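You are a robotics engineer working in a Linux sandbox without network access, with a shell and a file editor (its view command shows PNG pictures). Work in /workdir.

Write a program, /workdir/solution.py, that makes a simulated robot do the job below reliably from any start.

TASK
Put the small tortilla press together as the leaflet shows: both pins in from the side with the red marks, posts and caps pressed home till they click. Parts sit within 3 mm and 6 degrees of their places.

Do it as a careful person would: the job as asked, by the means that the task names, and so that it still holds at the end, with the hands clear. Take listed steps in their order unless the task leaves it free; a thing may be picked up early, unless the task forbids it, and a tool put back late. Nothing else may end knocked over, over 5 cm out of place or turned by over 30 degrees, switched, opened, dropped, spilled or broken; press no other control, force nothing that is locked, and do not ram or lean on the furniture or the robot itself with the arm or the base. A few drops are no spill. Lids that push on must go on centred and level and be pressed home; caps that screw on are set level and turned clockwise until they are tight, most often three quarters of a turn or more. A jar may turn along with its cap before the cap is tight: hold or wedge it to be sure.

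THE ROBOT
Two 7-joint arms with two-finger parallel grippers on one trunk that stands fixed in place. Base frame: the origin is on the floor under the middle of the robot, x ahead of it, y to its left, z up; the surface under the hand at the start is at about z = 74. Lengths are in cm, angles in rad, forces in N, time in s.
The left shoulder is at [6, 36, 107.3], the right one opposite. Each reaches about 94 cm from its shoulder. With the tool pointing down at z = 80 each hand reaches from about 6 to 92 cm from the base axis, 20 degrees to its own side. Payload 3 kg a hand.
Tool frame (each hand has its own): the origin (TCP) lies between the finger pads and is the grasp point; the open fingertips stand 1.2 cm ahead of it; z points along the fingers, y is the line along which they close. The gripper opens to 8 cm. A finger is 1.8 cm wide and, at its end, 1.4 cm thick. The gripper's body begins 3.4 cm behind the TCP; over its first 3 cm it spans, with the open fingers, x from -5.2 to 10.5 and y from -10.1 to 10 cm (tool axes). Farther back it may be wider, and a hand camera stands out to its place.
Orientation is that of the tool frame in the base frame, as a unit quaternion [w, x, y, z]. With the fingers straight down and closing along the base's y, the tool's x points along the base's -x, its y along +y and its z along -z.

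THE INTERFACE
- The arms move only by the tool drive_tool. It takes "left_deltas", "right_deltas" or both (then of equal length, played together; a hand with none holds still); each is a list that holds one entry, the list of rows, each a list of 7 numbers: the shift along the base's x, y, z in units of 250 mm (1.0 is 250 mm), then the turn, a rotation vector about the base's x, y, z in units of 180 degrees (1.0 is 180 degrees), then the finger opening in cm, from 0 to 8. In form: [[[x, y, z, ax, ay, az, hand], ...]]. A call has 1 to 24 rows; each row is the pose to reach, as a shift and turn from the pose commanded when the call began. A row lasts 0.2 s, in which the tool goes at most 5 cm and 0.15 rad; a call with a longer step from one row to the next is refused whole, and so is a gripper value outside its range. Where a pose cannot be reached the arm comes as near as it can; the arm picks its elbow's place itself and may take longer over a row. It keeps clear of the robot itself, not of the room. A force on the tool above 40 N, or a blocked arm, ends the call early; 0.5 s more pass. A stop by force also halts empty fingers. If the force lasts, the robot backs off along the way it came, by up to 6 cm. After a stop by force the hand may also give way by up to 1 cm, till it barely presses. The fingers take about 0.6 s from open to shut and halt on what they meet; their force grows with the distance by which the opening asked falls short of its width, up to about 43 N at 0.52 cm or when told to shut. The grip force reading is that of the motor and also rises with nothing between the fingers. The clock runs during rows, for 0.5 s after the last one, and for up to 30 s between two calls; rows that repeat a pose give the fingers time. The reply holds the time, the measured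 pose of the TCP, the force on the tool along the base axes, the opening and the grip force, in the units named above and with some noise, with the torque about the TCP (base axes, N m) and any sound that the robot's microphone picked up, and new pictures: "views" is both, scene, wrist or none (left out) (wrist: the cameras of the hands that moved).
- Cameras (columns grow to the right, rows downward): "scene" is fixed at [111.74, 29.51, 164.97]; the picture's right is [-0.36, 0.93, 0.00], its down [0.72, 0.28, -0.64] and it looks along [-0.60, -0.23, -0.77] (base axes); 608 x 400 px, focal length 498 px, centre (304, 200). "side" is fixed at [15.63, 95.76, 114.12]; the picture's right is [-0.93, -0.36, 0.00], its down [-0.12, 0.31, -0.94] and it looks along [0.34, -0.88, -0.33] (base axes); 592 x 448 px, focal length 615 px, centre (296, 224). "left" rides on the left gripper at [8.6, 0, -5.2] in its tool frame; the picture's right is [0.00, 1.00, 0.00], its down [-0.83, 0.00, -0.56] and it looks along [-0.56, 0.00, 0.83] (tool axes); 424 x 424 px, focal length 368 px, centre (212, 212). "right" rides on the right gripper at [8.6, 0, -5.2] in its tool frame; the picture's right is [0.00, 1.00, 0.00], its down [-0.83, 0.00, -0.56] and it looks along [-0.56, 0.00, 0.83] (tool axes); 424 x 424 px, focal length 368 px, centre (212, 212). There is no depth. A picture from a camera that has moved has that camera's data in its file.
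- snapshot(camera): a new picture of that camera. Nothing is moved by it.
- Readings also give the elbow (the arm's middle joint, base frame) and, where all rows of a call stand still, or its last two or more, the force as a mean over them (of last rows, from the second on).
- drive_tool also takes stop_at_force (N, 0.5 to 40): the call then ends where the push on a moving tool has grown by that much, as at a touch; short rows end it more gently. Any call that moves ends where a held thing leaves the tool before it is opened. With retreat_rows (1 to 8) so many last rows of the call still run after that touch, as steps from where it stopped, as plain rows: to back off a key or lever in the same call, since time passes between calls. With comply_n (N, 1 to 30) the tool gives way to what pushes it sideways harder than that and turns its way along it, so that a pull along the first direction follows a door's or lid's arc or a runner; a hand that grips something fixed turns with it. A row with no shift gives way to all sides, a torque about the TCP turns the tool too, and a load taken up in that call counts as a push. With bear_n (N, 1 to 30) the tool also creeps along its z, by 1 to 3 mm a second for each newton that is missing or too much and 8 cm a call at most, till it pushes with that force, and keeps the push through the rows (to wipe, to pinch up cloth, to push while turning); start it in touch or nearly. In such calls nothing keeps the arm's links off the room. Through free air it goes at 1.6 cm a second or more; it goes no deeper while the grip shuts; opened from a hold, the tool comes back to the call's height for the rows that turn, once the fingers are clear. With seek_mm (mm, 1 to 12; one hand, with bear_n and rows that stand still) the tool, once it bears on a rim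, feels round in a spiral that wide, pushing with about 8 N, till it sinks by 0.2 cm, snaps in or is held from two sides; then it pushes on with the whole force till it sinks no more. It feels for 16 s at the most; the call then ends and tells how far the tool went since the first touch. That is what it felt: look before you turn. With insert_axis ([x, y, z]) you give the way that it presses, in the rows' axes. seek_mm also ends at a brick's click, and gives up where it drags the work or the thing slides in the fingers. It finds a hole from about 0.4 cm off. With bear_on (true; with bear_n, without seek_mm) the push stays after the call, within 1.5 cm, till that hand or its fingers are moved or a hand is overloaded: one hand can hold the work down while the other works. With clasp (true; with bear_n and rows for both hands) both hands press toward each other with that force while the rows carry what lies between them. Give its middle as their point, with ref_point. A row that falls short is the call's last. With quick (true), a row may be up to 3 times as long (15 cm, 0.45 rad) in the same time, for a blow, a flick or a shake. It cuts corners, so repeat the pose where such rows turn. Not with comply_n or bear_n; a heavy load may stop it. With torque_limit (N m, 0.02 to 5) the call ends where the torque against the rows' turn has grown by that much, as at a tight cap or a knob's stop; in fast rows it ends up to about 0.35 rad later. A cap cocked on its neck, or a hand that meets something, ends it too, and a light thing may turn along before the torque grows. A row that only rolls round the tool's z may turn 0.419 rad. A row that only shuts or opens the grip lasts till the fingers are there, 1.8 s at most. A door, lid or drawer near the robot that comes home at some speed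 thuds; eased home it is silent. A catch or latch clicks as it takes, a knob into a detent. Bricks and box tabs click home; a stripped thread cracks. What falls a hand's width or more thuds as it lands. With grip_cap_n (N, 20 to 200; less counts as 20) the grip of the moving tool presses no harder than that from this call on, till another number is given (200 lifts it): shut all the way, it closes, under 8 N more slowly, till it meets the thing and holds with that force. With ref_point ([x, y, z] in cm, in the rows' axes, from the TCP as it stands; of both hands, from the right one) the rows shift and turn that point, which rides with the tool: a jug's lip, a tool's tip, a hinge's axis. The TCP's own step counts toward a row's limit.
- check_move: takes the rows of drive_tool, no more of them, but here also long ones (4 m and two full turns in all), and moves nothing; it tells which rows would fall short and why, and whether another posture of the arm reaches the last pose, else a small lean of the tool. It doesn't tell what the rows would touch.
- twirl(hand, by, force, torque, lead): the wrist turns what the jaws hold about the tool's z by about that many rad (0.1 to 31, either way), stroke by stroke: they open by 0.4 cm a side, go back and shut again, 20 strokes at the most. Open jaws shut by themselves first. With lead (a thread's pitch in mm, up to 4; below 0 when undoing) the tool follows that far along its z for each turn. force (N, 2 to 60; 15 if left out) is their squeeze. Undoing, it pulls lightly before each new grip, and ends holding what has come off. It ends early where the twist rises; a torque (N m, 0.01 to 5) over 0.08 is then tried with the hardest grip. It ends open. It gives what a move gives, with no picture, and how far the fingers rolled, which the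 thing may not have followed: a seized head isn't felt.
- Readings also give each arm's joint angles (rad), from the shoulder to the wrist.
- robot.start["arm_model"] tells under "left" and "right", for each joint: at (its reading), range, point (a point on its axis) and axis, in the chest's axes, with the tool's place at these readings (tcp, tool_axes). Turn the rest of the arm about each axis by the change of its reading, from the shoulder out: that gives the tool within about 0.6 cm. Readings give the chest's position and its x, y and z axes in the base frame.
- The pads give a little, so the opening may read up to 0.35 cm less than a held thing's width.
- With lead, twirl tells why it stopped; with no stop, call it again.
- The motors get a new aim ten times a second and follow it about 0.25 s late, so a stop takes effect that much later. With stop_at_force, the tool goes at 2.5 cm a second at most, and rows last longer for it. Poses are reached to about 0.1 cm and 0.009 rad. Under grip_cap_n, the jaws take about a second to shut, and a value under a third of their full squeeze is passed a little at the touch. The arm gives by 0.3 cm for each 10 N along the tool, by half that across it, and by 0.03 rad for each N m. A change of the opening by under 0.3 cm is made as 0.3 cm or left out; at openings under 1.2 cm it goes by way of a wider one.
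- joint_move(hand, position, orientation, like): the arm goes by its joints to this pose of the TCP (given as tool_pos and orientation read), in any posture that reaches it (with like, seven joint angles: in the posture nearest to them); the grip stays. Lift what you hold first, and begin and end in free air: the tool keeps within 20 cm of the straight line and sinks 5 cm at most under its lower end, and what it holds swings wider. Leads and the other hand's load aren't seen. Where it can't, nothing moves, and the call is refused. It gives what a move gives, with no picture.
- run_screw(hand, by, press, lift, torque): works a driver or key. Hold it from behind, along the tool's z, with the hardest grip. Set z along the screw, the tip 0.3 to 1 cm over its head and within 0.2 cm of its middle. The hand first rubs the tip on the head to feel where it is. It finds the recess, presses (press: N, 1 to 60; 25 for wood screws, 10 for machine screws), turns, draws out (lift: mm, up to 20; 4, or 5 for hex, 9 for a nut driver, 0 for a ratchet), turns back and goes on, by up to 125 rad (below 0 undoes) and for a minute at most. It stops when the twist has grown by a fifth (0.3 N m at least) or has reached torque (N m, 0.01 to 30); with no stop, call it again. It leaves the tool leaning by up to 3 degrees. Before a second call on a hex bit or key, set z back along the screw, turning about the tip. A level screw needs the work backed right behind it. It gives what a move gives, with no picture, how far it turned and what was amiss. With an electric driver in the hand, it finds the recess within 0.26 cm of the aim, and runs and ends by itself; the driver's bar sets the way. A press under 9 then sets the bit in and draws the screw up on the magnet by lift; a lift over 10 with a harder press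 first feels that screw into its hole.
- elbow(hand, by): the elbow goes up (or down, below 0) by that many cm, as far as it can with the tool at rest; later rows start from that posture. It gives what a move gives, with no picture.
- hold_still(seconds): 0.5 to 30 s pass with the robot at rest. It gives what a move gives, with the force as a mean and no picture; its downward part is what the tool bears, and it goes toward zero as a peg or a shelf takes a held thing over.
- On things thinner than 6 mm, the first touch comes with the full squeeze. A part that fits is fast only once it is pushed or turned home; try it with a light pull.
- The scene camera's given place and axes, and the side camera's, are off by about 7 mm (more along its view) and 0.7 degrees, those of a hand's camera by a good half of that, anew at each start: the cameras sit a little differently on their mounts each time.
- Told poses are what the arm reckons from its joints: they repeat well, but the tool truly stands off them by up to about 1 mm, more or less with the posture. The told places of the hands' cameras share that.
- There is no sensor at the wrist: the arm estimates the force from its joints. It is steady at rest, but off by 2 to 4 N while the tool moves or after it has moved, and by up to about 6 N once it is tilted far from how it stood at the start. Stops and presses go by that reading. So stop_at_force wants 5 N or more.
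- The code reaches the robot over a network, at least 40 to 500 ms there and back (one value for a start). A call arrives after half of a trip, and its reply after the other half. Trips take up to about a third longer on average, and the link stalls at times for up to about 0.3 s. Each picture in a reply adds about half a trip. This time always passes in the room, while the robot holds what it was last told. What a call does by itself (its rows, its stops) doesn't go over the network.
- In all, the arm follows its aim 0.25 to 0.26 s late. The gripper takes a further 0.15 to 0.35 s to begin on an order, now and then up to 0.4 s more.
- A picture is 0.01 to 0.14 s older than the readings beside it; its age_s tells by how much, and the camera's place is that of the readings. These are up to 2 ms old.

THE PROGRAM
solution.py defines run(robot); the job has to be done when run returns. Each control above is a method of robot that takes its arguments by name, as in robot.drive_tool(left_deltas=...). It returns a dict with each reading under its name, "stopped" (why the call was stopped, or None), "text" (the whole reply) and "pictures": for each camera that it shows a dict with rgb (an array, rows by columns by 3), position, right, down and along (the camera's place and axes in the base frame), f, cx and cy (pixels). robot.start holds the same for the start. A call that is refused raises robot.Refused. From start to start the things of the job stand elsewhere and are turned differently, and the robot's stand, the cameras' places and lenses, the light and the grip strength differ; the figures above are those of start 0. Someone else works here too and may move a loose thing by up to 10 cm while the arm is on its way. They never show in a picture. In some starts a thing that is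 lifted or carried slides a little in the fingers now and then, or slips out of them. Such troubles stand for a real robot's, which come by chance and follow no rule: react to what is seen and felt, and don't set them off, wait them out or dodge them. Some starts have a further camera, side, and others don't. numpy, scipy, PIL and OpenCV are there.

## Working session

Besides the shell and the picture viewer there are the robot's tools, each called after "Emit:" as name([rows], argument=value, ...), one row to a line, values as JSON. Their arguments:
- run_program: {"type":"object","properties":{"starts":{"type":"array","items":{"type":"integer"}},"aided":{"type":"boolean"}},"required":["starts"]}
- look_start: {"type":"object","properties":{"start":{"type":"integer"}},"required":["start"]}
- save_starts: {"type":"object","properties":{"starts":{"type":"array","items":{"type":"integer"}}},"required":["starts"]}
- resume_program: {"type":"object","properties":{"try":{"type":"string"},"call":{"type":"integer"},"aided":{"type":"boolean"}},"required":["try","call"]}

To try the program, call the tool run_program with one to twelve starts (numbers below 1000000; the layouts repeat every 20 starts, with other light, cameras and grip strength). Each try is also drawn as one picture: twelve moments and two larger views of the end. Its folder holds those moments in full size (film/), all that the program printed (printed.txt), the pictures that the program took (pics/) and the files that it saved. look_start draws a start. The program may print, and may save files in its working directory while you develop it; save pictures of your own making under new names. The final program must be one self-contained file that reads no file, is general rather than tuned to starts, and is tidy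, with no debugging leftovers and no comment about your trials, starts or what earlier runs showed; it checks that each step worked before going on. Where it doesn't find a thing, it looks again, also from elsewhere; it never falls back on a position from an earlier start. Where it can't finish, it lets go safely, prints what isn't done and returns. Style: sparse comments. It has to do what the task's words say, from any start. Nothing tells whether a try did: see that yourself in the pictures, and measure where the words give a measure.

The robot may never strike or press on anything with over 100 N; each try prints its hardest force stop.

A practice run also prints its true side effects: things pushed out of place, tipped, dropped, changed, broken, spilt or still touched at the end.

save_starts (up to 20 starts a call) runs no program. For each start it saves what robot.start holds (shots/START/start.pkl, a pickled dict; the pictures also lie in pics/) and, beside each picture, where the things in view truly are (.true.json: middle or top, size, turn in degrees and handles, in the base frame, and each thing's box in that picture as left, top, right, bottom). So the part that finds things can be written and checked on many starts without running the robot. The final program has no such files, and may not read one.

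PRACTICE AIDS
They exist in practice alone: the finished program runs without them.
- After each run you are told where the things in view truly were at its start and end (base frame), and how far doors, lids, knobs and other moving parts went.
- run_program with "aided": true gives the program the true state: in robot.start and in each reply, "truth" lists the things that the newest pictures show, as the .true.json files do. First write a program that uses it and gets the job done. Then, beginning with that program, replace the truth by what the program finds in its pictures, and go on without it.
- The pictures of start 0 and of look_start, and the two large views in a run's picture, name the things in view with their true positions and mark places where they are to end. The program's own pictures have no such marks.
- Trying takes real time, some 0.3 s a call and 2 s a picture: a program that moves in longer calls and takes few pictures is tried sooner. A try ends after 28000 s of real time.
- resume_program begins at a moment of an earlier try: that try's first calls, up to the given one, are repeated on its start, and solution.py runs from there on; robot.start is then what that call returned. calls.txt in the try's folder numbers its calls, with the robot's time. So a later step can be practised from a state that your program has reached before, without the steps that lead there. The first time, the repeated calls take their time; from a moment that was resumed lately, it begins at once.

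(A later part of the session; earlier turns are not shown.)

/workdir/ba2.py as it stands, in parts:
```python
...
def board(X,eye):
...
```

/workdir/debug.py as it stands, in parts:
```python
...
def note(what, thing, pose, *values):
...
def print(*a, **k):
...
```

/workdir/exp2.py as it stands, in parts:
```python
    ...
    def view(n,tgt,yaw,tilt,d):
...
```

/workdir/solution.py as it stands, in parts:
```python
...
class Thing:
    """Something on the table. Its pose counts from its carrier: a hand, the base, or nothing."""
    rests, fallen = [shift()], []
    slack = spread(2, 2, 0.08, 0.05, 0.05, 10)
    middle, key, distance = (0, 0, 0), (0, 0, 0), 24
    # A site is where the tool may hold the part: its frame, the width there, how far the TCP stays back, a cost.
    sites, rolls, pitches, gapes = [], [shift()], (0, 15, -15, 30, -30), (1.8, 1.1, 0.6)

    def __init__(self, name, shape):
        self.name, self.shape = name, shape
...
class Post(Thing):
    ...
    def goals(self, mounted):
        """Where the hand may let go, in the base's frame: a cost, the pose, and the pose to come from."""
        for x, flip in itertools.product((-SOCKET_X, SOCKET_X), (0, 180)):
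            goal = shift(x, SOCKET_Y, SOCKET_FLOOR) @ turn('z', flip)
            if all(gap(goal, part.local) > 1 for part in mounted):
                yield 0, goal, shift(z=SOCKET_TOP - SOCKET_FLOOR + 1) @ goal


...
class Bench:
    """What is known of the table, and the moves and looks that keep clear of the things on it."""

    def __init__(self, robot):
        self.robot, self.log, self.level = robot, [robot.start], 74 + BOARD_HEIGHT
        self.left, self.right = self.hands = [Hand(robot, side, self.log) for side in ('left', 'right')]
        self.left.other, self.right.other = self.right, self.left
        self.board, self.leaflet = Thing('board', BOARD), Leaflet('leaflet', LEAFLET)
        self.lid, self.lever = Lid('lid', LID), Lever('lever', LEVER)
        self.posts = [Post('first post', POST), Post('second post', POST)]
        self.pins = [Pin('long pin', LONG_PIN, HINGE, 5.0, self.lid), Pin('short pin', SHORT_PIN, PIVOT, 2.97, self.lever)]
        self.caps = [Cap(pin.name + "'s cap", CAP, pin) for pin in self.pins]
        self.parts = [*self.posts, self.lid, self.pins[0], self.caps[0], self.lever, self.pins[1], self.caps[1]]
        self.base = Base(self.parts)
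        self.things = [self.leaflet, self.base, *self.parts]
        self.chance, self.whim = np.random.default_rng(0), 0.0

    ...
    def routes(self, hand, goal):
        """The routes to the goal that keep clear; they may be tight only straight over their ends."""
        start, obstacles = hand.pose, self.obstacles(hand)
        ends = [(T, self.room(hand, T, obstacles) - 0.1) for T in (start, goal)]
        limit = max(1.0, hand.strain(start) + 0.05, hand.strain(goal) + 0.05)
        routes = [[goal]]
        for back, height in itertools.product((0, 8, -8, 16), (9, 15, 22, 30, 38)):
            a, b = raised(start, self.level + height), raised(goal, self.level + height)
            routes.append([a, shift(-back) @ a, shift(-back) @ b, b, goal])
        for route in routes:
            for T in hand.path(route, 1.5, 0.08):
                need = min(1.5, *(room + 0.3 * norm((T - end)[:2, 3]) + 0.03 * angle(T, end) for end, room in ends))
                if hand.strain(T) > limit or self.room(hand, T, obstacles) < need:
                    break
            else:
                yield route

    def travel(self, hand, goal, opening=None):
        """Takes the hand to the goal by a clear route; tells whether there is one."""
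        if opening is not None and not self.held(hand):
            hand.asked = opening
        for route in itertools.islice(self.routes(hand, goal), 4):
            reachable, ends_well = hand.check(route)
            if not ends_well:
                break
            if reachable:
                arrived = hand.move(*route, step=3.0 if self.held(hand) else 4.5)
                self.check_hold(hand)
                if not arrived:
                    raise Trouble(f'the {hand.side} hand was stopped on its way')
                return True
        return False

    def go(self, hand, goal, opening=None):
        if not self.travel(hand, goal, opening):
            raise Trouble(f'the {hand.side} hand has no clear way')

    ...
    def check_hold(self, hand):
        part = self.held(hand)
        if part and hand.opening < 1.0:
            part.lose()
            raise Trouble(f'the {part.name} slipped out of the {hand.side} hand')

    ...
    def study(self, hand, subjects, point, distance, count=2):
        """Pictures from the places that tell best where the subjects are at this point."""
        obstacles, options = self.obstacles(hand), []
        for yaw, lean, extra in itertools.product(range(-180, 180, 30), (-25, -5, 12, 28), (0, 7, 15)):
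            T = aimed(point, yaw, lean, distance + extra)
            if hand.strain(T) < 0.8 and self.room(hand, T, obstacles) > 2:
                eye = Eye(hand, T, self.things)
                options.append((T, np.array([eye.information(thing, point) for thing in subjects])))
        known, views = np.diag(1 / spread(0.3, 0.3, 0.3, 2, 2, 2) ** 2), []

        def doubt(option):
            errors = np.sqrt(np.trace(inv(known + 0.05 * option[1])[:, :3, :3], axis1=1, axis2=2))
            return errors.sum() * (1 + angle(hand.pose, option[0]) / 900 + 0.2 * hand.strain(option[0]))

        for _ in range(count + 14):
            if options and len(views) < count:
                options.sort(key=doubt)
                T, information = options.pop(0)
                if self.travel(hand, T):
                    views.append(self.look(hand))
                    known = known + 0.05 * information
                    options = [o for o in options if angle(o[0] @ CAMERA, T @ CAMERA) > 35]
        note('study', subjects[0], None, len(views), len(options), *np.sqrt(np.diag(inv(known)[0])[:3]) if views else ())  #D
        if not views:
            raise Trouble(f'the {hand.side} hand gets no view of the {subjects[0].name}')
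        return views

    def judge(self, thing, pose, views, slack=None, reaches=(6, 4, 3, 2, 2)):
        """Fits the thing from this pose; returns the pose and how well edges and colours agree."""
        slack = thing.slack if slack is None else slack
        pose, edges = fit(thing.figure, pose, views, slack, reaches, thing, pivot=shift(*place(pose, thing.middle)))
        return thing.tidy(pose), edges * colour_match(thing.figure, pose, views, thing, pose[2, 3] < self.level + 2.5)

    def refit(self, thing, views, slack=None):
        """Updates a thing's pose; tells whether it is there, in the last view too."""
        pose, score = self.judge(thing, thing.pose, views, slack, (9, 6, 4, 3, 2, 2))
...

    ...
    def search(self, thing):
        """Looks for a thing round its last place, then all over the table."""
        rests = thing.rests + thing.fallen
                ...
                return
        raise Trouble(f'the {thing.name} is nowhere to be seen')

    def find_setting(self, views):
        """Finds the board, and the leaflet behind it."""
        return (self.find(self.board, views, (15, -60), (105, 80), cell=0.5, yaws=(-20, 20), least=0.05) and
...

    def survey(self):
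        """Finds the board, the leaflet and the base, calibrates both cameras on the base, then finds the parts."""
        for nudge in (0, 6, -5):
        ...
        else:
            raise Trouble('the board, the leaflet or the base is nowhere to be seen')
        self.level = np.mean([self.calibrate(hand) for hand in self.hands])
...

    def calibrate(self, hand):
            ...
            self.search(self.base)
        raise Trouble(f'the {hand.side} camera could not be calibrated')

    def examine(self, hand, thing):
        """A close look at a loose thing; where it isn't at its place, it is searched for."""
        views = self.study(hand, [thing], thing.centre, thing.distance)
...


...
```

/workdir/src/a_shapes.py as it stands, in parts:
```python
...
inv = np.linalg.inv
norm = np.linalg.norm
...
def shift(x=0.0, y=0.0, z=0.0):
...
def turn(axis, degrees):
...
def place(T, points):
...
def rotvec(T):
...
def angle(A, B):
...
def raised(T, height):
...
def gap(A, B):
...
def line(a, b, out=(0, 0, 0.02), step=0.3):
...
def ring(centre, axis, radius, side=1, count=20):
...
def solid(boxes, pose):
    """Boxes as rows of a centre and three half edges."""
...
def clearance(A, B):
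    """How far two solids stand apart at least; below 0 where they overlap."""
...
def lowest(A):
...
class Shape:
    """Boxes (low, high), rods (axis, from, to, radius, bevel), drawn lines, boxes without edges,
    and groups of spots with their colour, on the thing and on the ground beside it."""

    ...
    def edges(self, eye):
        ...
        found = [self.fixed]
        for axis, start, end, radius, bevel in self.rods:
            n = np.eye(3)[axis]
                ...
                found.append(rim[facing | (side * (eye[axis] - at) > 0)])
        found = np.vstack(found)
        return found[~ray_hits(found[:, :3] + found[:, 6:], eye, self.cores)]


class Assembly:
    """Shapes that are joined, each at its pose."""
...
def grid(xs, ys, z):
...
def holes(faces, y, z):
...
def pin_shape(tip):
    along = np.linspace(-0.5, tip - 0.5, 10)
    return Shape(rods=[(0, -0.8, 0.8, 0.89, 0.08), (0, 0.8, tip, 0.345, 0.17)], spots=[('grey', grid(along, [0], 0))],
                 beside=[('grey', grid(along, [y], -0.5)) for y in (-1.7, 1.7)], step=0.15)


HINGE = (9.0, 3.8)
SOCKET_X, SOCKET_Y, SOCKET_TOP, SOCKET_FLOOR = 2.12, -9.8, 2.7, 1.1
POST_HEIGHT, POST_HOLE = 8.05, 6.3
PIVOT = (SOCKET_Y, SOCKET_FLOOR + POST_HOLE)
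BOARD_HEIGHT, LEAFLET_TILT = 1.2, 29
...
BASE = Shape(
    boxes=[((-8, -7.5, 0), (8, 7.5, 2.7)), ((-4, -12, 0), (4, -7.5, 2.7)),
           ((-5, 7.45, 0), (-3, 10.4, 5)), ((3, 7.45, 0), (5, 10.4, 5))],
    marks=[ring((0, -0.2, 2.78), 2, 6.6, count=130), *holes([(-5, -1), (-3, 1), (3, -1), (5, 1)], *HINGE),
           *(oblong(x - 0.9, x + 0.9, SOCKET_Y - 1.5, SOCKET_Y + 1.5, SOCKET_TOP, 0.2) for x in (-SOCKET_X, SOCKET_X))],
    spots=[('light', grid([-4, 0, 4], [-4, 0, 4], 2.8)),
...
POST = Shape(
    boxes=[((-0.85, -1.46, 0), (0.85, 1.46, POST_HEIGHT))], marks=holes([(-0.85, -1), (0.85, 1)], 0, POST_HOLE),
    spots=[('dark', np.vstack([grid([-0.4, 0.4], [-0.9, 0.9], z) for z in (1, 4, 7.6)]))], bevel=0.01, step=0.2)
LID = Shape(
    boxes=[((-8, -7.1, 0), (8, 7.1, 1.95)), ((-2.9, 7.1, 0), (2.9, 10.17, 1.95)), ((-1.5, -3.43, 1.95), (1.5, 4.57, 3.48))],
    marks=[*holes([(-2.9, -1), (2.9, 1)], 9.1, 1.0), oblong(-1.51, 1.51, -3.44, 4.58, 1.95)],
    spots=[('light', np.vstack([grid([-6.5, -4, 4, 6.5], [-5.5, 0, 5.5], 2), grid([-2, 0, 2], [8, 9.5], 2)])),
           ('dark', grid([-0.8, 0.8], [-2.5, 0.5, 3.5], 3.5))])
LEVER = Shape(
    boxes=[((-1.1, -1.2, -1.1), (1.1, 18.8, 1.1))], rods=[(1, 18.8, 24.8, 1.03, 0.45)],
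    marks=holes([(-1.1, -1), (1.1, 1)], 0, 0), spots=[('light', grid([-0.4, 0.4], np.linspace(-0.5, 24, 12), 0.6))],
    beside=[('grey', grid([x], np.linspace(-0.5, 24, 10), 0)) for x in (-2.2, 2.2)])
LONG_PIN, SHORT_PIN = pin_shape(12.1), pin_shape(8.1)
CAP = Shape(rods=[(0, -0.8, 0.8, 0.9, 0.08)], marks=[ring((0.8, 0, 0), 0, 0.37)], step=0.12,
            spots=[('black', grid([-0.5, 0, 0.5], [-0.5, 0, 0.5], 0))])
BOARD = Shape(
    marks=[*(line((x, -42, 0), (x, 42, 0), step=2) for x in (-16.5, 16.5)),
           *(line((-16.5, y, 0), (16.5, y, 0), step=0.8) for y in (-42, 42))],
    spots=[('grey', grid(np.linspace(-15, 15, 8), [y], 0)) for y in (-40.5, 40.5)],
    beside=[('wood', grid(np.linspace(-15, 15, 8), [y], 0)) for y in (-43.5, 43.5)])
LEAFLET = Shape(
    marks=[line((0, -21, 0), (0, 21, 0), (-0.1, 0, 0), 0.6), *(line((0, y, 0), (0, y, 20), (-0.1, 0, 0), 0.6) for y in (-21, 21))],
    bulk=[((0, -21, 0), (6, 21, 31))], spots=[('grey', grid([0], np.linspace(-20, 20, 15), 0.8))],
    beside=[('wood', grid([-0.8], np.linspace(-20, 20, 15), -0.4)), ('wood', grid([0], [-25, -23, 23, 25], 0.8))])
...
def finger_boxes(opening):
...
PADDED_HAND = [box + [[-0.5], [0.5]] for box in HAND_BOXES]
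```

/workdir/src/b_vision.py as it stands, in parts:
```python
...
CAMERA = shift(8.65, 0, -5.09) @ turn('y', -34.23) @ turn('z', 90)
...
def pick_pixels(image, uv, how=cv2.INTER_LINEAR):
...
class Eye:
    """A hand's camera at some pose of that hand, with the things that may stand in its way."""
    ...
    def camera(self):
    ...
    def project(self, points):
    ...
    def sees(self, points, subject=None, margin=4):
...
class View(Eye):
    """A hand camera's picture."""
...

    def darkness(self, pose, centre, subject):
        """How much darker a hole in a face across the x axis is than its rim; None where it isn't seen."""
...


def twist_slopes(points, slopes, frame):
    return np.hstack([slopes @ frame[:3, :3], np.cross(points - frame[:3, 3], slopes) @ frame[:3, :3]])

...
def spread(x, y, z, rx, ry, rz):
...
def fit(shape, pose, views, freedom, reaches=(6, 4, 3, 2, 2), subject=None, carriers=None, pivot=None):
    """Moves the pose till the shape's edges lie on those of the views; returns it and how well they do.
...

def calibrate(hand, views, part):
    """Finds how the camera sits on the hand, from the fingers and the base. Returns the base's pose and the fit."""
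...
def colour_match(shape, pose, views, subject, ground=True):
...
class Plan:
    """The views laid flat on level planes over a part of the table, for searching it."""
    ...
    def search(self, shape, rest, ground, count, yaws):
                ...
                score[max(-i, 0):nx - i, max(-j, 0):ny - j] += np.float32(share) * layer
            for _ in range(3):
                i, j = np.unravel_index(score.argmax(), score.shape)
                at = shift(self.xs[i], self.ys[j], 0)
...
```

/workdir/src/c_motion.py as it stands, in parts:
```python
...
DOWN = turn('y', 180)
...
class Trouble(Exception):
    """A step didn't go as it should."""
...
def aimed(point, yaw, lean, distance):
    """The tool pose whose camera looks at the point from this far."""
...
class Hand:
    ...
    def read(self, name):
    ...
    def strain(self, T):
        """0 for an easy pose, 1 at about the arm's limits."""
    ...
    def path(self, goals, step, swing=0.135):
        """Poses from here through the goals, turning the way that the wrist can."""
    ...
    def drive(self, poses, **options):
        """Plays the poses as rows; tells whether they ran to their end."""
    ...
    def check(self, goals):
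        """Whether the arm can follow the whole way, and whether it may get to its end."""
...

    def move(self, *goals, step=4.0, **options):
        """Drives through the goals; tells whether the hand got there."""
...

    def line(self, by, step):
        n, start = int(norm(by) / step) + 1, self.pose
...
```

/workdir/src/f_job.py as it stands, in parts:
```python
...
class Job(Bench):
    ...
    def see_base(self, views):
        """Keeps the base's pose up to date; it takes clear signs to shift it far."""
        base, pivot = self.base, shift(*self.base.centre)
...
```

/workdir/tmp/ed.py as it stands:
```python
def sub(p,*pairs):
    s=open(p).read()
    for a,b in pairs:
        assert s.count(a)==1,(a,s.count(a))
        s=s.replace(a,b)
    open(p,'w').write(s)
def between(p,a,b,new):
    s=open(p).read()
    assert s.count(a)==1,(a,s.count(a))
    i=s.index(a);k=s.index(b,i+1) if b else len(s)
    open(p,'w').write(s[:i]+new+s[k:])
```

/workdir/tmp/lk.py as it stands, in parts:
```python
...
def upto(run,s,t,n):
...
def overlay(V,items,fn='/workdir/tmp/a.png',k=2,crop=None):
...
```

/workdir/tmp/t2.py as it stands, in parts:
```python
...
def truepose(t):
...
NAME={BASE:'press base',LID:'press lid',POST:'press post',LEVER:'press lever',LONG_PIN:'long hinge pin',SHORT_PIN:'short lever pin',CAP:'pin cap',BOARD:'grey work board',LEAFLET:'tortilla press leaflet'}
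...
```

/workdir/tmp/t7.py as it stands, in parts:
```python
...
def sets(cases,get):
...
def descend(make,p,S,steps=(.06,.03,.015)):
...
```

View /workdir/tmp/a.png

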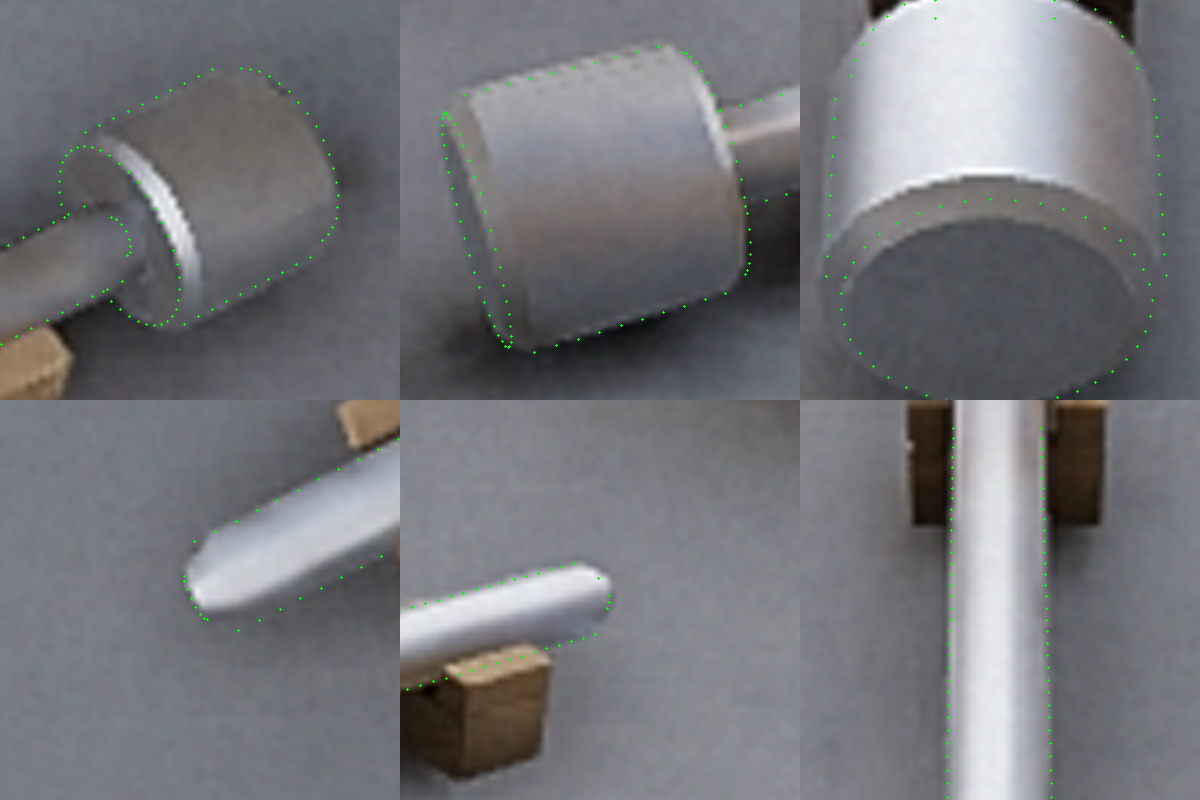

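```bash
cd /workdir && python3 - <<'EOF'
import sys; sys.path.insert(0,'tmp')
from ed import *
between('src/a_shapes.py',"        for axis, start, end, radius, bevel in self.rods:","        found = np.vstack(found)\n        return found[~ray",'''        for axis, start, end, radius, bevels in self.rods:
            n, count = np.eye(3)[axis], max(8, int(7 * radius / self.step))
            across = eye - n * eye[axis]
            u = across / (norm(across) + 1e-9)
            c = min(1.0, radius / (norm(across) + 1e-9))
            for side, at, bevel in zip((-1, 1), (start, end), bevels):
                r = c * u + side * np.sqrt(1 - c * c) * np.cross(n, u)
                found.append(line(n * (start + bevels[0]) + radius * r, n * (end - bevels[1]) + radius * r, 0.02 * r, self.step))
                rim = ring(n * (at - side * bevel), axis, radius, side, count)
                facing, ahead = (rim[:, :3] - n * rim[0, axis]) @ u > c * radius, side * (eye[axis] - at) > 0
                found.append(rim[facing | (ahead and not bevel)])
                if bevel and ahead:
                    found.append(ring(n * at, axis, radius - bevel, side, count))
''')
sub('src/a_shapes.py',
("rods=[(0, -0.8, 0.8, 0.89, 0.08), (0, 0.8, tip, 0.345, 0.17)], spots=[('grey', grid(along, [0], 0))],\n                 beside","rods=[(0, -0.82, 0.8, 0.89, (0.14, 0.1)), (0, 0.8, tip, 0.34, (0, 0.19))],\n                 spots=[('grey', grid(along, [0], 0))],\n                 beside"),
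("rods=[(1, 18.8, 24.8, 1.03, 0.45)]","rods=[(1, 18.8, 24.8, 1.03, (0, 0.45))]"),
("rods=[(0, -0.8, 0.8, 0.9, 0.08)], marks=[ring((0.8, 0, 0), 0, 0.37)]","rods=[(0, -0.84, 0.73, 0.9, (0.15, 0))], marks=[ring((0.73, 0, 0), 0, 0.31)]"),
("radius, bevel), drawn","radius, bevels), drawn"))
EOF
cat > tmp/t8.py <<'EOF'
from lk import *
for s,t,n,get in[(1,357,3,'pins[0]'),(2,348,3,'pins[0]'),(12,343,3,'pins[0]'),(1,430,3,'caps[0]'),(2,426,3,'caps[0]'),(2,512,2,'lever')]:
    j,V,Ls=upto(18,s,t,n);th=eval('j.'+get)
    tr=min([x for x in Ls[-1]['reply']['truth'] if x['name']==NAME[th.shape]],key=lambda x:norm(th.centre-x['centre']));T=truepose(tr)
    for k in range(4 if 'cap' in get else 1):
        q,sc=fit(th.shape,(T if get!='lever' else th.pose)@turn('z',90*k),V,th.slack,(9,6,4,3,2,2),th)
        print(get,k,round(sc,2),(inv(T)@q)[:3,3],np.degrees(rotvec(inv(T)@q)),[(round(fit(th.shape,q,[v],th.slack,(),th)[1],2),round(colour_match(th.shape,q,[v],th),2)) for v in V])
overlay(V,[(th,q)])
EOF
cd tmp; python3 t8.py
```

```text
pins[0] 0 0.5 [-0.02 -0.05 -0.  ] [-0.   -0.21 -0.07] [(0.55, 1.0), (0.46, 1.0), (0.49, 1.0)]
pins[0] 0 0.5 [-0.04  0.06 -0.04] [-0.   -0.25 -0.64] [(0.45, 1.0), (0.63, 1.0), (0.4, 1.0)]
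pins[0] 0 0.67 [-0.02  0.03 -0.01] [-0.   -0.09 -0.21] [(0.72, 1.0), (0.61, 1.0), (0.69, 1.0)]
caps[0] 0 0.7 [-0.05  0.01 -0.  ] [ 0.    0.12 -0.91] [(0.66, 1.0), (0.73, 1.0), (0.72, 1.0)]
caps[0] 1 0.21 [-0.05  0.06 -0.25] [-0.07  0.06 93.04] [(0.28, 1.0), (0.2, 1.0), (0.13, 1.0)]
caps[0] 2 0.61 [-0.01  0.02 -0.  ] [  0.4   -0.   179.33] [(0.57, 1.0), (0.61, 1.0), (0.65, 1.0)]
caps[0] 3 0.24 [-0.23 -0.15 -0.07] [ -0.15  -0.15 -89.5 ] [(0.3, 1.0), (0.09, 1.0), (0.37, 1.0)]
caps[0] 0 0.67 [-0.01 -0.01  0.  ] [-0.    0.18  0.3 ] [(0.58, 0.99), (0.7, 1.0), (0.73, 1.0)]
caps[0] 1 0.35 [-0.17  0.15  0.01] [ 0.15 -0.15 92.32] [(0.23, 0.99), (0.37, 1.0), (0.46, 1.0)]
caps[0] 2 0.64 [ 0.03 -0.01  0.01] [  -0.26   -0.   -179.42] [(0.62, 0.99), (0.62, 1.0), (0.67, 1.0)]
caps[0] 3 0.23 [-0.05  0.04  0.02] [  -0.15   -0.11 -100.44] [(0.19, 1.0), (0.29, 1.0), (0.2, 1.0)]
lever 0 0.8 [-0.   -0.    0.01] [-0.09  0.73 -0.05] [(0.79, 1.0), (0.81, 0.28)]
```

View /workdir/tmp/a.png

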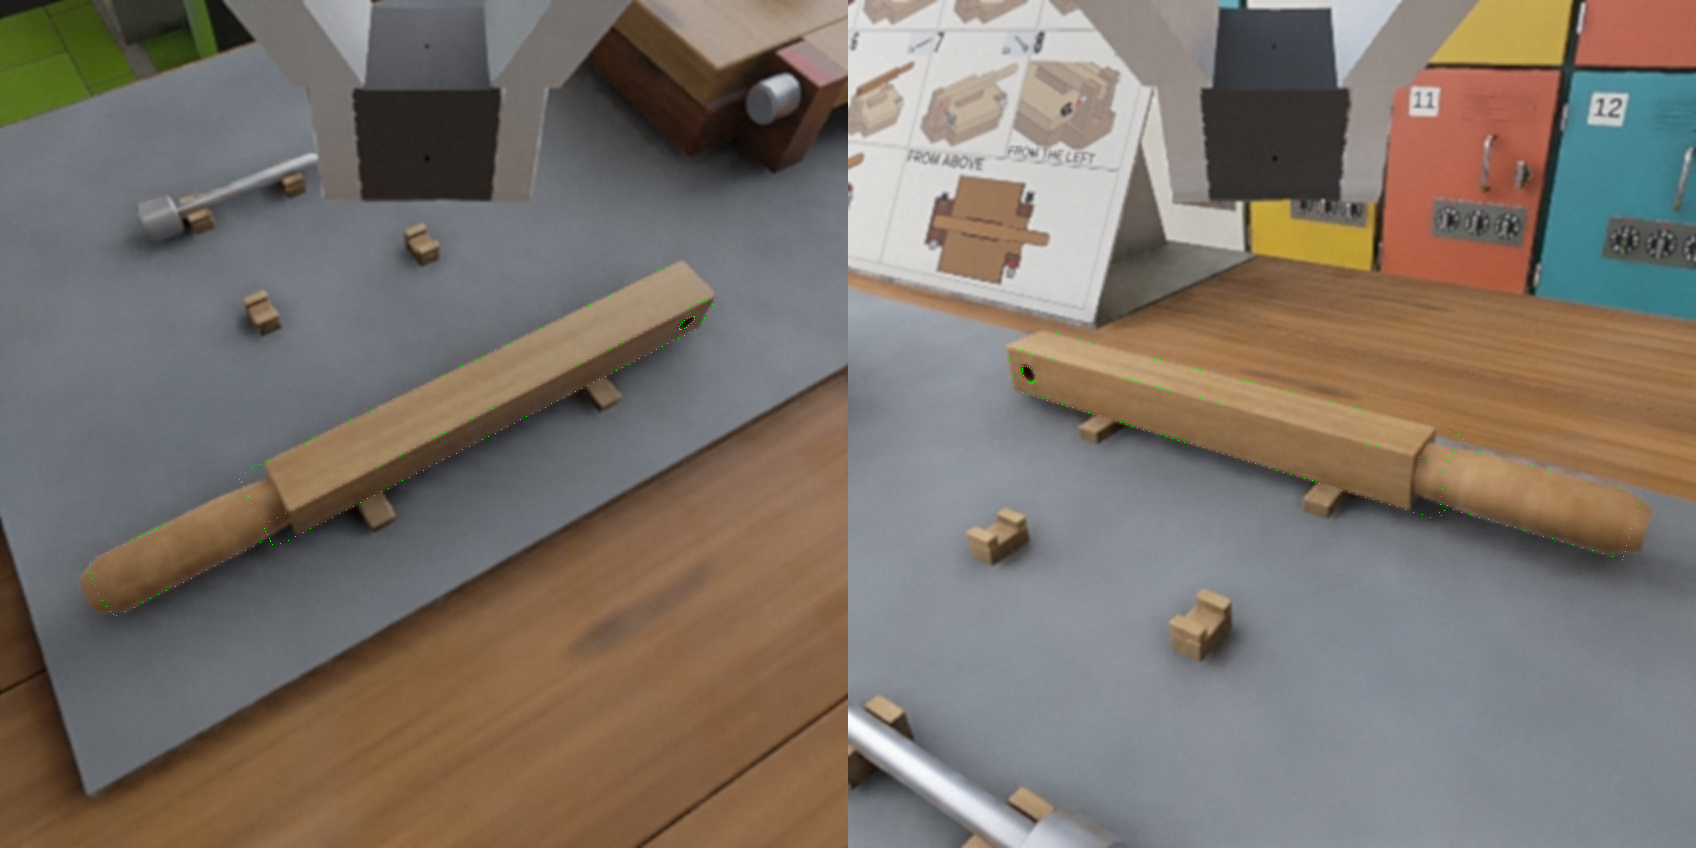

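```bash
cd /workdir && cat > tmp/t9.py <<'EOF'
import sys;sys.argv=['','x']
exec(open('t7.py').read().split("if sys.argv[1]")[0])
S=sets([(2,516,3),(2,564,2)],lambda j:j.lever)
mk=lambda a,b,w,R,e,be:Shape(boxes=[((-w,-a,-w),(w,b,w))],rods=[(1,b,e,R,(0,be))],marks=holes([(-w,-1),(w,1)],0,0))
descend(mk,[1.2,18.0,1.1,1.0,24.8,.3],S,(.12,.06,.03))
EOF
cd tmp; python3 t9.py
```

```text
0.76 [ 0.   -0.02 -0.  ] [-0.    0.66 -0.03]
0.69 [-0.06 -0.06 -0.02] [ 0.    0.   -0.45]
[ 1.08 17.88  1.1   1.03 24.8   0.3 ] 0.7531402742253033
0.79 [-0.   -0.13 -0.01] [-0.    0.65 -0.05]
0.71 [-0.06 -0.15 -0.01] [-0.05  0.   -0.42]
```

```bash
cd /workdir && python3 - <<'EOF'
import sys; sys.path.insert(0,'tmp')
from ed import *
sub('src/a_shapes.py',("boxes=[((-1.1, -1.2, -1.1), (1.1, 18.8, 1.1))], rods=[(1, 18.8, 24.8, 1.03, (0, 0.45))]","boxes=[((-1.1, -1.2, -1.1), (1.1, 17.8, 1.1))], rods=[(1, 17.8, 24.75, 1.03, (0, 0.3))]"),
("np.linspace(-0.5, 24, 12), 0.6))],\n    beside=[('grey', grid([x], np.linspace(-0.5, 24, 10), 0))","np.linspace(-0.5, 24, 12), 0.95))],\n    beside=[('grey', grid([x], np.linspace(-0.5, 24, 10), 0))"))
between('src/b_vision.py',"    def darkness(self","def twist_slopes",'''    def contrast(self, pose, centre, subject):
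        """How a hole in a face across the x axis stands out from its rim; None where it isn't seen."""
        inner, outer = (place(pose, ring(centre, 0, radius, count=8)[:, :3]) for radius in (0.15, 0.6))
        sight = place(inv(pose), self.camera[:3, 3]) - centre
        if sight[0] * np.sign(centre[0]) < 0.35 * norm(sight) or not self.sees(inner, subject).all():
            return None
        inner, outer = (np.median(pick_pixels(self.image[..., 0], self.project(p)[None])) for p in (inner, outer))
        return abs(float(np.log((outer + 4) / (inner + 4))))


''')
sub('src/b_vision.py',("            for _ in range(3):\n                i, j","            for _ in range(5):\n                i, j"))
between('src/c_motion.py',"    def move(self","    def line(self",'''    def move(self, *goals, step=4.0):
        """Drives through the goals; tells whether the hand got there."""
        ended = self.drive(self.path(goals, step))
        return ended and gap(self.pose, goals[-1]) < 0.6 and angle(self.pose, goals[-1]) < 3

''')
EOF
cat > src/d_parts.py <<'EOF'


# ---------------------------------------------------------------- parts

ACROSS = turn('z', 90)


class Thing:
    """Something on the table. Its pose counts from its carrier: a hand, the base, or nothing."""
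    # The attitudes in which it is expected, may lie after a fall, or may lean on something.
    rests, fallen, leans = [shift()], [], []
    # Poses that look the same but for the holes, and those holes.
    twins, bores = [], []
    # How far its pose is in doubt on the table and in the fingers, and the score of a sure sighting.
    slack, wobble, sure = spread(2, 2, 0.08, 0.05, 0.05, 10), spread(0.4, 0.12, 0.4, 0.4, 4, 0.4), 0.5
    middle, key, distance = (0, 0, 0), (0, 0, 0), 24
    # A site is where the tool may hold it: a frame, the width there, how far the TCP stays back, a cost.
    # Spare sites only serve to lay it down anew; from a tip it topples into its rest.
    sites, spare_sites, rolls, tips = [], [], [shift()], [shift()]
    pitches, gapes = (0, 15, -15, 30, -30), (1.8, 1.1, 0.6)

    def __init__(self, name, shape):
        self.name, self.shape = name, shape
        self.carrier, self.local, self.lost, self.doubted = None, None, True, []

    @property
    def known(self):
        return not self.lost and getattr(self.carrier, 'known', True)

    @property
    def pose(self):
        return self.local if self.carrier is None else self.carrier.pose @ self.local

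    @property
    def centre(self):
        return place(self.pose, self.middle)

    @property
    def figure(self):
        return self.shape

    def body(self, pose=None):
        return solid(self.shape.bounds, self.pose if pose is None else pose)

    def rides_on(self, thing):
        return isinstance(thing, Base) and self.carrier is thing

    def put(self, pose, carrier=None):
        self.carrier, self.local, self.lost = carrier, pose if carrier is None else inv(carrier.pose) @ pose, False

    def lose(self):
        self.carrier, self.local, self.lost = None, self.pose, True

    def tidy(self, pose):
        """Of the poses that are the same for this thing, the one to work with."""
        return pose

    def grounded(self, attitude):
        return shift(z=-lowest(self.body(attitude))) @ attitude

    def goals(self, mounted):
        """Where the hand may let go, in the base's frame: a cost, the pose, and the pose to come from."""
        return []

    def grips(self, spare=False):
        """Ways to take it: a cost, its roll into line with the pads, the tool's pose on it, the width."""
        ways = itertools.product(self.sites + self.spare_sites * spare, (0, 180), self.pitches, self.rolls)
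        for (site, width, back, cost), flip, pitch, roll in ways:
            grip = site @ turn('z', flip) @ turn('y', pitch) @ DOWN @ shift(z=-back)
            yield cost + abs(pitch) / 60 + norm(rotvec(roll)) * 1.5, roll, grip, width


class Leaflet(Thing):
    rests = [shift(z=0.1 - BOARD_HEIGHT) @ turn('y', LEAFLET_TILT)]


class Base(Thing):
    middle = key = (0, -0.8, 2.7)
    sites = [(shift(x, 9, 3.2) @ ACROSS, 2.0, 0, 0) for x in (-4, 4)]
    sites += [(shift(x, SOCKET_Y, 7), 2.92, 0, 1) for x in (-SOCKET_X, SOCKET_X)]
    pitches, sure = (0,), 0.45

    def __init__(self, parts):
        super().__init__('base', BASE)
        self.parts = parts

    @property
    def mounted(self):
        return [part for part in self.parts if part.carrier is self]

    @property
    def figure(self):
        return Assembly([(BASE, shift()), *((part.shape, part.local) for part in self.mounted)])


class Post(Thing):
    middle, distance, sure = (0, 0, 5), 20, 0.6
    slack = spread(2, 2, 0.1, 0.5, 0.5, 10)
    fallen = [turn('y', 90), turn('x', 90)]
    leans = [turn(axis, degrees) for axis in 'xy' for degrees in (25, 50, 72, 108)]
    twins, bores = [shift(z=POST_HEIGHT) @ turn('x', 180)], [(x, 0, POST_HOLE) for x in (-0.85, 0.85)]
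    sites = [(shift(z=6.7), 2.92, 0, 0), (shift(z=6.7), 2.92, 0.8, 0.4),
             (shift(z=7.3) @ ACROSS, 1.7, 0, 0.5), (shift(z=7.3) @ ACROSS, 1.7, 0.5, 0.7)]
    spare_sites = [(shift(z=z) @ spin @ turn('y', pitch), width, 0.6, 0)
                   for z, pitch in ((4, 90), (4, -90), (1.2, 180)) for spin, width in ((shift(), 2.92), (ACROSS, 1.7))]
    pitches = (0, 15, -15, 30, -30, 45, -45, 52, -52, 60, -60)

    def goals(self, mounted):
        for x, flip in itertools.product((-SOCKET_X, SOCKET_X), (0, 180)):
            goal = shift(x, SOCKET_Y, SOCKET_FLOOR) @ turn('z', flip)
            if all(gap(goal, part.local) > 1 for part in mounted):
                yield 0, goal, shift(z=SOCKET_TOP - SOCKET_FLOOR + 1) @ goal


class Lid(Thing):
    middle, key, seat = (0, 1.5, 2), (0, 9.1, 1), shift(0, -0.1, 2.8)
    slack = spread(2, 2, 0.15, 0.5, 0.5, 10)
    leans = [turn(axis, degrees) for axis in 'xy' for degrees in (7, -7, 15, -15, 25, -25)]
    sites = [(shift(0, 0.57 + y, 3.3) @ ACROSS, 3.0, 0, abs(y) / 4) for y in (0, -2, 2)]

    def goals(self, mounted):
        yield 0, self.seat, shift(z=2.9) @ self.seat


class Lever(Thing):
    middle, seat, distance = (0, 11.8, 0), shift(0, *PIVOT), 28
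    rests = [shift(z=1.4) @ turn('y', roll) for roll in (0, -20, 20)]
    leans = [turn('x', degrees) for degrees in (7, -7, 14, -14, 22, -22)]
    twins, bores = [turn('y', 90)], [(-1.1, 0, 0), (1.1, 0, 0)]
    slack = spread(2, 2, 0.4, 4, 4, 10)
    sites = [(shift(0, 11.3 + y, 0) @ ACROSS, 2.2, 0.45, abs(y) / 5) for y in (0, -3, 3, -6, 6)]
    spare_sites = [(shift(0, 20.5, 0) @ turn('y', roll) @ ACROSS, 2.0, 0.6, 0) for roll in (0, 70, -70, 110, -110)]
    spare_sites += [(shift(0, 11.3, 0) @ turn('y', roll) @ ACROSS, 2.2, 0.45, 0) for roll in (90, -90)]
    rolls = [turn('y', roll) for roll in (0, -10, 10, -20, 20, -30, 30)]
    tips = [turn('y', roll) for roll in (0, 35, -35)]

    def tidy(self, pose):
        return pose if pose[2, 2] > 0 else pose @ turn('y', 180)

    def goals(self, mounted):
        yield 0, self.seat, shift(z=3.4) @ self.seat


class Round(Thing):
    rolls = [turn('x', roll) for roll in (0, -15, 15, -30, 30)]
    distance = 18

    def __init__(self, name, shape, axis, face):
        super().__init__(name, shape)
        self.axis, self.face = axis, face

    def tidy(self, pose):
        return pose @ turn('x', -np.degrees(np.arctan2(pose[2, 1], pose[2, 2])))


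class Pin(Round):
    rests, fallen = [shift(z=0.95)], [turn('y', 3.5)]
    leans = [turn('y', degrees) for degrees in (12, -6, 22, -15, -28)]
    slack, sure = spread(2, 2, 0.12, 1.5, 1.5, 10), 0.42
    sites = [(shift(-0.55), 1.72, 0.5, 0), (shift(0), 1.72, 0.5, 0.4), (shift(-0.55), 1.72, 0.9, 0.6)]

    def __init__(self, name, shape, axis, face, through):
        super().__init__(name, shape, axis, face)
        self.length, self.through = shape.rods[1][2], through
        self.middle, self.key = (self.length / 2 - 1, 0, 0), (self.length, 0, 0)
        self.seat = shift(face + 0.8, *axis) @ turn('z', 180)

    def goals(self, mounted):
        for short, roll in itertools.product((0.15, 1, 2, 2.7, 3.4, 4.2), (0, -15, 15)):
            seat = self.seat @ turn('x', roll)
            yield short / 10 + abs(roll) / 30, seat @ shift(-short), seat @ shift(-self.length - 0.4)


class Cap(Round):
    key, distance, sure = (0.73, 0, 0), 16, 0.55
    rests, fallen = [shift(z=1.05)], [turn('y', 90)]
    twins, bores = [shift(-0.1) @ turn('z', 180)], [key]
    slack, wobble = spread(2, 2, 0.2, 1.5, 1.5, 15), spread(0.4, 0.12, 0.4, 0.4, 1.5, 0.4)
    sites = [(shift(x), 1.7, 1.03, abs(x + 0.3)) for x in (-0.3, 0.1, -0.7)]
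    spare_sites = [(turn('x', spin) @ turn('y', pitch), 1.7, 0.7, 0)
                   for spin in (0, 60, 120) for pitch in (50, 72, 90, 108, -50, -72, -90, -108)]
    spare_sites += [(shift(y=y) @ ACROSS, 1.55, 0.5, abs(y)) for y in (0, -0.5, 0.5)]
    tips = [turn('y', pitch) for pitch in (0, 28, -28)]
    pitches, gapes = (0,), (0.8,)

    def __init__(self, name, shape, pin):
        super().__init__(name, shape, pin.axis, pin.face)
        self.pin, self.seat = pin, shift(pin.face + 0.8 - pin.length + 0.25, *pin.axis)

    def goals(self, mounted):
        for roll in (0, -15, 15, -30, -34, -38):
            seat = self.seat @ turn('x', roll)
            yield abs(roll) / 60, seat @ shift(-0.15), shift(-2.3, 0, 1) @ seat
EOF
cat > src/e_bench.py <<'EOF'


# ---------------------------------------------------------------- looking and moving among the things

class Bench:
    """What is known of the table, and the moves and looks that keep clear of the things on it."""

    def __init__(self, robot):
        self.robot, self.log, self.level = robot, [robot.start], 74 + BOARD_HEIGHT
        self.left, self.right = self.hands = [Hand(robot, side, self.log) for side in ('left', 'right')]
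        self.left.other, self.right.other = self.right, self.left
        self.board, self.leaflet = Thing('board', BOARD), Leaflet('leaflet', LEAFLET)
        self.lid, self.lever = Lid('lid', LID), Lever('lever', LEVER)
        self.posts = [Post('first post', POST), Post('second post', POST)]
        self.pins = [Pin('long pin', LONG_PIN, HINGE, 5.0, self.lid), Pin('short pin', SHORT_PIN, PIVOT, 2.97, self.lever)]
        self.caps = [Cap(pin.name + "'s cap", CAP, pin) for pin in self.pins]
        self.parts = [*self.posts, self.lid, self.pins[0], self.caps[0], self.lever, self.pins[1], self.caps[1]]
        self.base = Base(self.parts)
        self.things, self.cradles = [self.leaflet, self.base, *self.parts], []

    def held(self, hand):
        return next((part for part in self.parts if part.carrier is hand), None)

    def nearest_hand(self, point):
        free = [hand for hand in self.hands if not self.held(hand)]
        return min(free, key=lambda hand: abs(norm(hand.shoulder - point) - 50))

    def obstacles(self, hand, ignore=(), other=True):
        solids = [solid([((0, -150, -10), (200, 150, 0))], shift(z=self.level))]
        solids += [solid([((-9, -9, -35), (9, 9, 12))], shift(*h.shoulder)) for h in self.hands]
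        solids += [t.body() for t in self.things
                   if t.known and t not in ignore and t.carrier is not hand and (other or t.carrier is not hand.other)]
        if other:
            solids.append(hand_body(hand.other.pose, hand.other.opening))
        return np.concatenate(solids)

    def room(self, hand, T, obstacles):
        """The clearance of the hand and its load at this pose."""
        load, body = self.held(hand), hand_body(T, hand.opening)
        return clearance(np.concatenate([body, load.body(T @ load.local)]) if load else body, obstacles)

    def routes(self, hand, goal):
        """The routes to the goal that keep clear; they may be tight only straight over their ends."""
        start, obstacles = hand.pose, self.obstacles(hand)
        ends = [(T, self.room(hand, T, obstacles) - 0.1) for T in (start, goal)]
        limit = max(1.0, hand.strain(start) + 0.05, hand.strain(goal) + 0.05)
        routes = [[goal]]
        for back, height in itertools.product((0, 8, -8, 16), (9, 15, 22, 30, 38)):
            a, b = raised(start, self.level + height), raised(goal, self.level + height)
            routes.append([a, shift(-back) @ a, shift(-back) @ b, b, goal])
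        for route in routes:
            for T in hand.path(route, 1.5, 0.08):
                need = min(1.5, *(room + 0.3 * norm((T - end)[:2, 3]) + 0.03 * angle(T, end) for end, room in ends))
                if hand.strain(T) > limit or self.room(hand, T, obstacles) < need:
                    break
            else:
                yield route

    def travel(self, hand, goal, opening=None):
        """Takes the hand to the goal by a clear route; tells whether there is one. Fingers shut early and open late."""
        opening = hand.asked if opening is None or self.held(hand) else opening
        for route in itertools.islice(self.routes(hand, goal), 4):
            reachable, ends_well = hand.check(route)
            if reachable:
                hand.asked = min(hand.asked, opening)
                arrived = hand.move(*route, step=3.0 if self.held(hand) else 4.5)
                self.check_hold(hand)
                if not arrived:
                    raise Trouble(f'the {hand.side} hand was stopped on its way')
                if opening > hand.asked:
                    hand.grip(opening)
                return True
            if not ends_well:
                break
        return False

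    def go(self, hand, goal, opening=None):
        if not self.travel(hand, goal, opening):
            raise Trouble(f'the {hand.side} hand has no clear way')

    def park(self, hand):
        if gap(hand.pose, hand.rest) > 3:
            self.go(hand, hand.rest)

    def check_hold(self, hand):
        part = self.held(hand)
        if part and hand.opening < 1.0:
            part.lose()
            raise Trouble(f'the {part.name} slipped out of the {hand.side} hand')

    def look(self, hand):
        hand.drive([hand.pose], views='wrist')
        note('LOOK', hand, None)  #D
        self.check_hold(hand)
        return View(hand, self.log[-1], self.things)

    def overview(self, nudge=0.0):
        views = []
        for hand, ys in ((self.left, (46, 21)), (self.right, (-3, -28))):
            for y in ys:
                if self.travel(hand, shift(45 + nudge, y + nudge, 118 - abs(nudge)) @ turn('y', 20) @ DOWN, 8.0):
                    views.append(self.look(hand))
            self.park(hand)
        return views

    def study(self, hand, subjects, point, distance, leans=(-25, -5, 12, 28), count=2):
        """Pictures from the places that tell best where the subjects are at this point."""
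        obstacles, options = self.obstacles(hand), []
        for yaw, lean, extra in itertools.product(range(-180, 180, 30), leans, (0, 7, 15)):
            T = aimed(point, yaw, lean, distance + extra)
            if hand.strain(T) < 0.8 and self.room(hand, T, obstacles) > 2:
                eye = Eye(hand, T, self.things)
                options.append((T, 0.05 * np.array([eye.information(thing, point) for thing in subjects])))
        known, views = np.diag(1 / spread(0.3, 0.3, 0.3, 2, 2, 2) ** 2), []

        def doubt(option):
            errors = np.sqrt(np.trace(inv(known + option[1])[:, :3, :3], axis1=1, axis2=2))
            return errors.sum() * (1 + angle(hand.pose, option[0]) / 900 + 0.2 * hand.strain(option[0]))

        for _ in range(count + 14):
            if options and len(views) < count:
                options.sort(key=doubt)
                T, information = options.pop(0)
                if self.travel(hand, T):
                    views.append(self.look(hand))
                    known = known + information
                    options = [o for o in options if angle(o[0], T) > 35]
        note('study', subjects[0], None, len(views), len(options), *np.sqrt(np.diag(inv(known)[0])[:3]) if views else ())  #D
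        if not views:
            raise Trouble(f'the {hand.side} hand gets no view of the {subjects[0].name}')
        return views

    def judge(self, thing, pose, views, slack=None, reaches=(6, 4, 3, 2, 2)):
        """Fits the thing from this pose; returns the pose and how well edges and colours agree."""
        slack, figure = thing.slack if slack is None else slack, thing.figure
        pose, edges = fit(figure, pose, views, slack, reaches, thing, pivot=shift(*place(pose, thing.middle)))
        pose = thing.tidy(pose)
        return pose, edges * colour_match(figure, pose, views, thing, abs(pose[2, 3] - self.level - 1) < 1)

    def face(self, thing, views):
        """Of the poses that look alike, takes the one whose holes show."""
        def evidence(pose):
            marks = [view.contrast(pose, np.array(bore, float), thing) for view in views for bore in thing.bores]
            return sum(min(mark, 0.5) - 0.2 for mark in marks if mark is not None)

        poses = [thing.pose, *(thing.tidy(thing.pose @ twin) for twin in thing.twins)]
        note('face', thing, None, *map(evidence, poses)) if thing.twins else None  #D
        thing.put(max(poses, key=evidence), thing.carrier)

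    def refit(self, thing, views, slack=None):
        """Updates a thing's pose; tells whether it is there, in the last view too."""
        pose, score = self.judge(thing, thing.pose, views, slack, (9, 6, 4, 3, 2, 2))
        last = fit(thing.figure, pose, views[-1:], spread(0.05, 0.05, 0.05, 0.3, 0.3, 0.3), (3, 2), thing)[1]
        note('refit', thing, pose, score, last)  #D
        if score < 0.6 * thing.sure or last < 0.5 * thing.sure:
            return False
        thing.put(pose, thing.carrier)
        return True

    def find(self, thing, views, low, high, rounds=None, guesses=(), cell=0.2, yaws=(0, 360), least=0.15):
        """Searches the views between these corners, in rounds of attitudes till it is sure; tells whether it is found."""
        plan, found = Plan(views, low, high, thing, cell), [(0, None)]
        others = [t.body() for t in self.things if t.known and t is not thing]
        spots = np.vstack([points for _, points in thing.figure.spots])

        def weigh(pose):
            pose, score = self.judge(thing, pose, views)
            seen = np.any([view.sees(place(pose, spots), thing) for view in views], 0).mean()
            doubts = sum(norm(place(pose, thing.middle) - spot) < 1.5 for spot in thing.doubted)
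            if others and thing.shape.bounds and clearance(thing.body(pose), np.concatenate(others)) < -0.75:
                doubts += 2
            return score * min(1, seen / 0.6) * 0.6 ** doubts, pose

        found += map(weigh, guesses)
        for rests in rounds or [thing.rests]:
            for rest in rests:
                found += map(weigh, plan.search(thing.figure, rest, self.level, 10, yaws))
            score, pose = max(found, key=lambda f: f[0])
            if score > thing.sure:
                break
        note('find', thing, pose, *sorted((f[0] for f in found), reverse=True)[:4], len(found))  #D
        if score > least:
            thing.put(pose)
        return score > least

    def on_board(self, margin):
        corners = place(self.board.pose, BOARD.fixed[:, :3])
        return corners.min(0) - margin, corners.max(0) + margin

    def search(self, thing):
        """Looks for a thing round its last place, then all over the table."""
        lying = [thing.grounded(T) for T in thing.rests[:1] + thing.fallen]
        grounds = (-BOARD_HEIGHT, 2.8, 4.75) if thing is not self.base else ()
        rounds = [thing.rests + lying[1:], [thing.grounded(T) for T in thing.leans],
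                  [shift(z=z) @ T for z in grounds for T in lying]]
        if thing.local is not None:
            goals = thing.goals(self.base.mounted) if self.base.known else ()
            guesses = [thing.pose, *(self.base.pose @ goal for _, goal, _ in itertools.islice(goals, 4))]
            near = np.r_[thing.centre[:2], self.level]
            hand, reach = self.nearest_hand(near), 13 + norm(np.ptp(np.reshape(thing.shape.bounds, (-1, 3)), axis=0)) / 2
            self.park(hand.other)
            thing.put(shift(z=self.level - lowest(thing.body())) @ thing.pose)
            try:
                views = self.study(hand, [thing], near, 22 + reach, (-28, -15))
            finally:
                thing.lose()
            if self.find(thing, views, near - reach, near + reach, rounds, guesses, least=0.75 * thing.sure):
                return
        for nudge in (0, 6):
            if self.find(thing, self.overview(nudge), *self.on_board(14), rounds, least=0.5 * thing.sure):
                return
        raise Trouble(f'the {thing.name} is nowhere to be seen')

    def find_setting(self, views):
        """Finds the board, and the leaflet behind it."""
        rough = {'cell': 0.5, 'yaws': (-20, 20), 'least': 0.05}
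        return (self.find(self.board, views, (15, -60), (105, 80), **rough)
                and self.find(self.leaflet, views, self.board.centre + [12, -60, 0], (115, 80), **rough))

    def survey(self):
        """Finds the board, the leaflet and the base, calibrates both cameras on the base, then finds the parts."""
        for nudge in (0, 6, -5):
            views = self.overview(nudge)
            if self.find_setting(views) and self.find(self.base, views, *self.on_board(8), least=0.1):
                break
        else:
            raise Trouble('the board, the leaflet or the base is nowhere to be seen')
        self.level = np.mean([self.calibrate(hand) for hand in self.hands])
        self.find_setting(views)
        for part in (self.lid, self.lever, *self.posts, *self.pins, *self.caps):
            self.find(part, views, *self.on_board(9))
        self.cradles = [part.body() for part in (self.lever, *self.pins, *self.caps) if part.known]

    def calibrate(self, hand):
        self.park(hand.other)
        for attempt in range(3):
            views = []
            for yaw, lean, opening in ((0, -25, 6), (-45, -5, 4), (-90, 0, 4), (45, -5, 2)):
                if self.travel(hand, aimed(self.base.centre, yaw * hand.sign, lean, 28 + attempt), opening):
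                    views.append(self.look(hand))
            pose, score = calibrate(hand, views, self.base) if len(views) > 2 else (None, 0)
            note('calibrate', self.base, pose, score, len(views), *(inv(CAMERA) @ hand.mount)[:3, 3])  #D
            if score > 0.5:
                self.base.put(pose)
                return pose[2, 3]
            hand.mount = CAMERA
            self.search(self.base)
        raise Trouble(f'the {hand.side} camera could not be calibrated')

    def examine(self, hand, thing):
        """A close look at a loose thing; where it isn't at its place, it is searched for."""
        self.park(hand.other)
        views = self.study(hand, [thing], thing.centre, thing.distance)
        if self.refit(thing, views):
            self.face(thing, views)
            return views
        thing.doubted.append(thing.centre)
        self.search(thing)
        return None

    def see_base(self, views):
        """Keeps the base's pose up to date; it takes clear signs to shift it far."""
        base, pivot = self.base, shift(*self.base.centre)
        near = fit(base.figure, base.pose, views, spread(0.02, 0.02, 0.01, 0.01, 0.01, 0.1), (3, 2, 2), base, pivot=pivot)
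        far = fit(base.figure, base.pose, views, base.slack, (12, 9, 6, 4, 3, 2, 2), base, pivot=pivot)
        pose, score = far if far[1] > near[1] + 0.05 else near
        note('see', base, pose, near[1], far[1], gap(near[0], far[0]))  #D
        if score < 0.35:
            base.lose()
            raise Trouble('the base is not seen at its place')
        base.put(pose)
EOF
cat >> src/a_shapes.py <<'EOF'


def hand_body(pose, opening):
    return solid(PADDED_HAND + finger_boxes(opening), pose)
EOF
```

```text
(no output)
```

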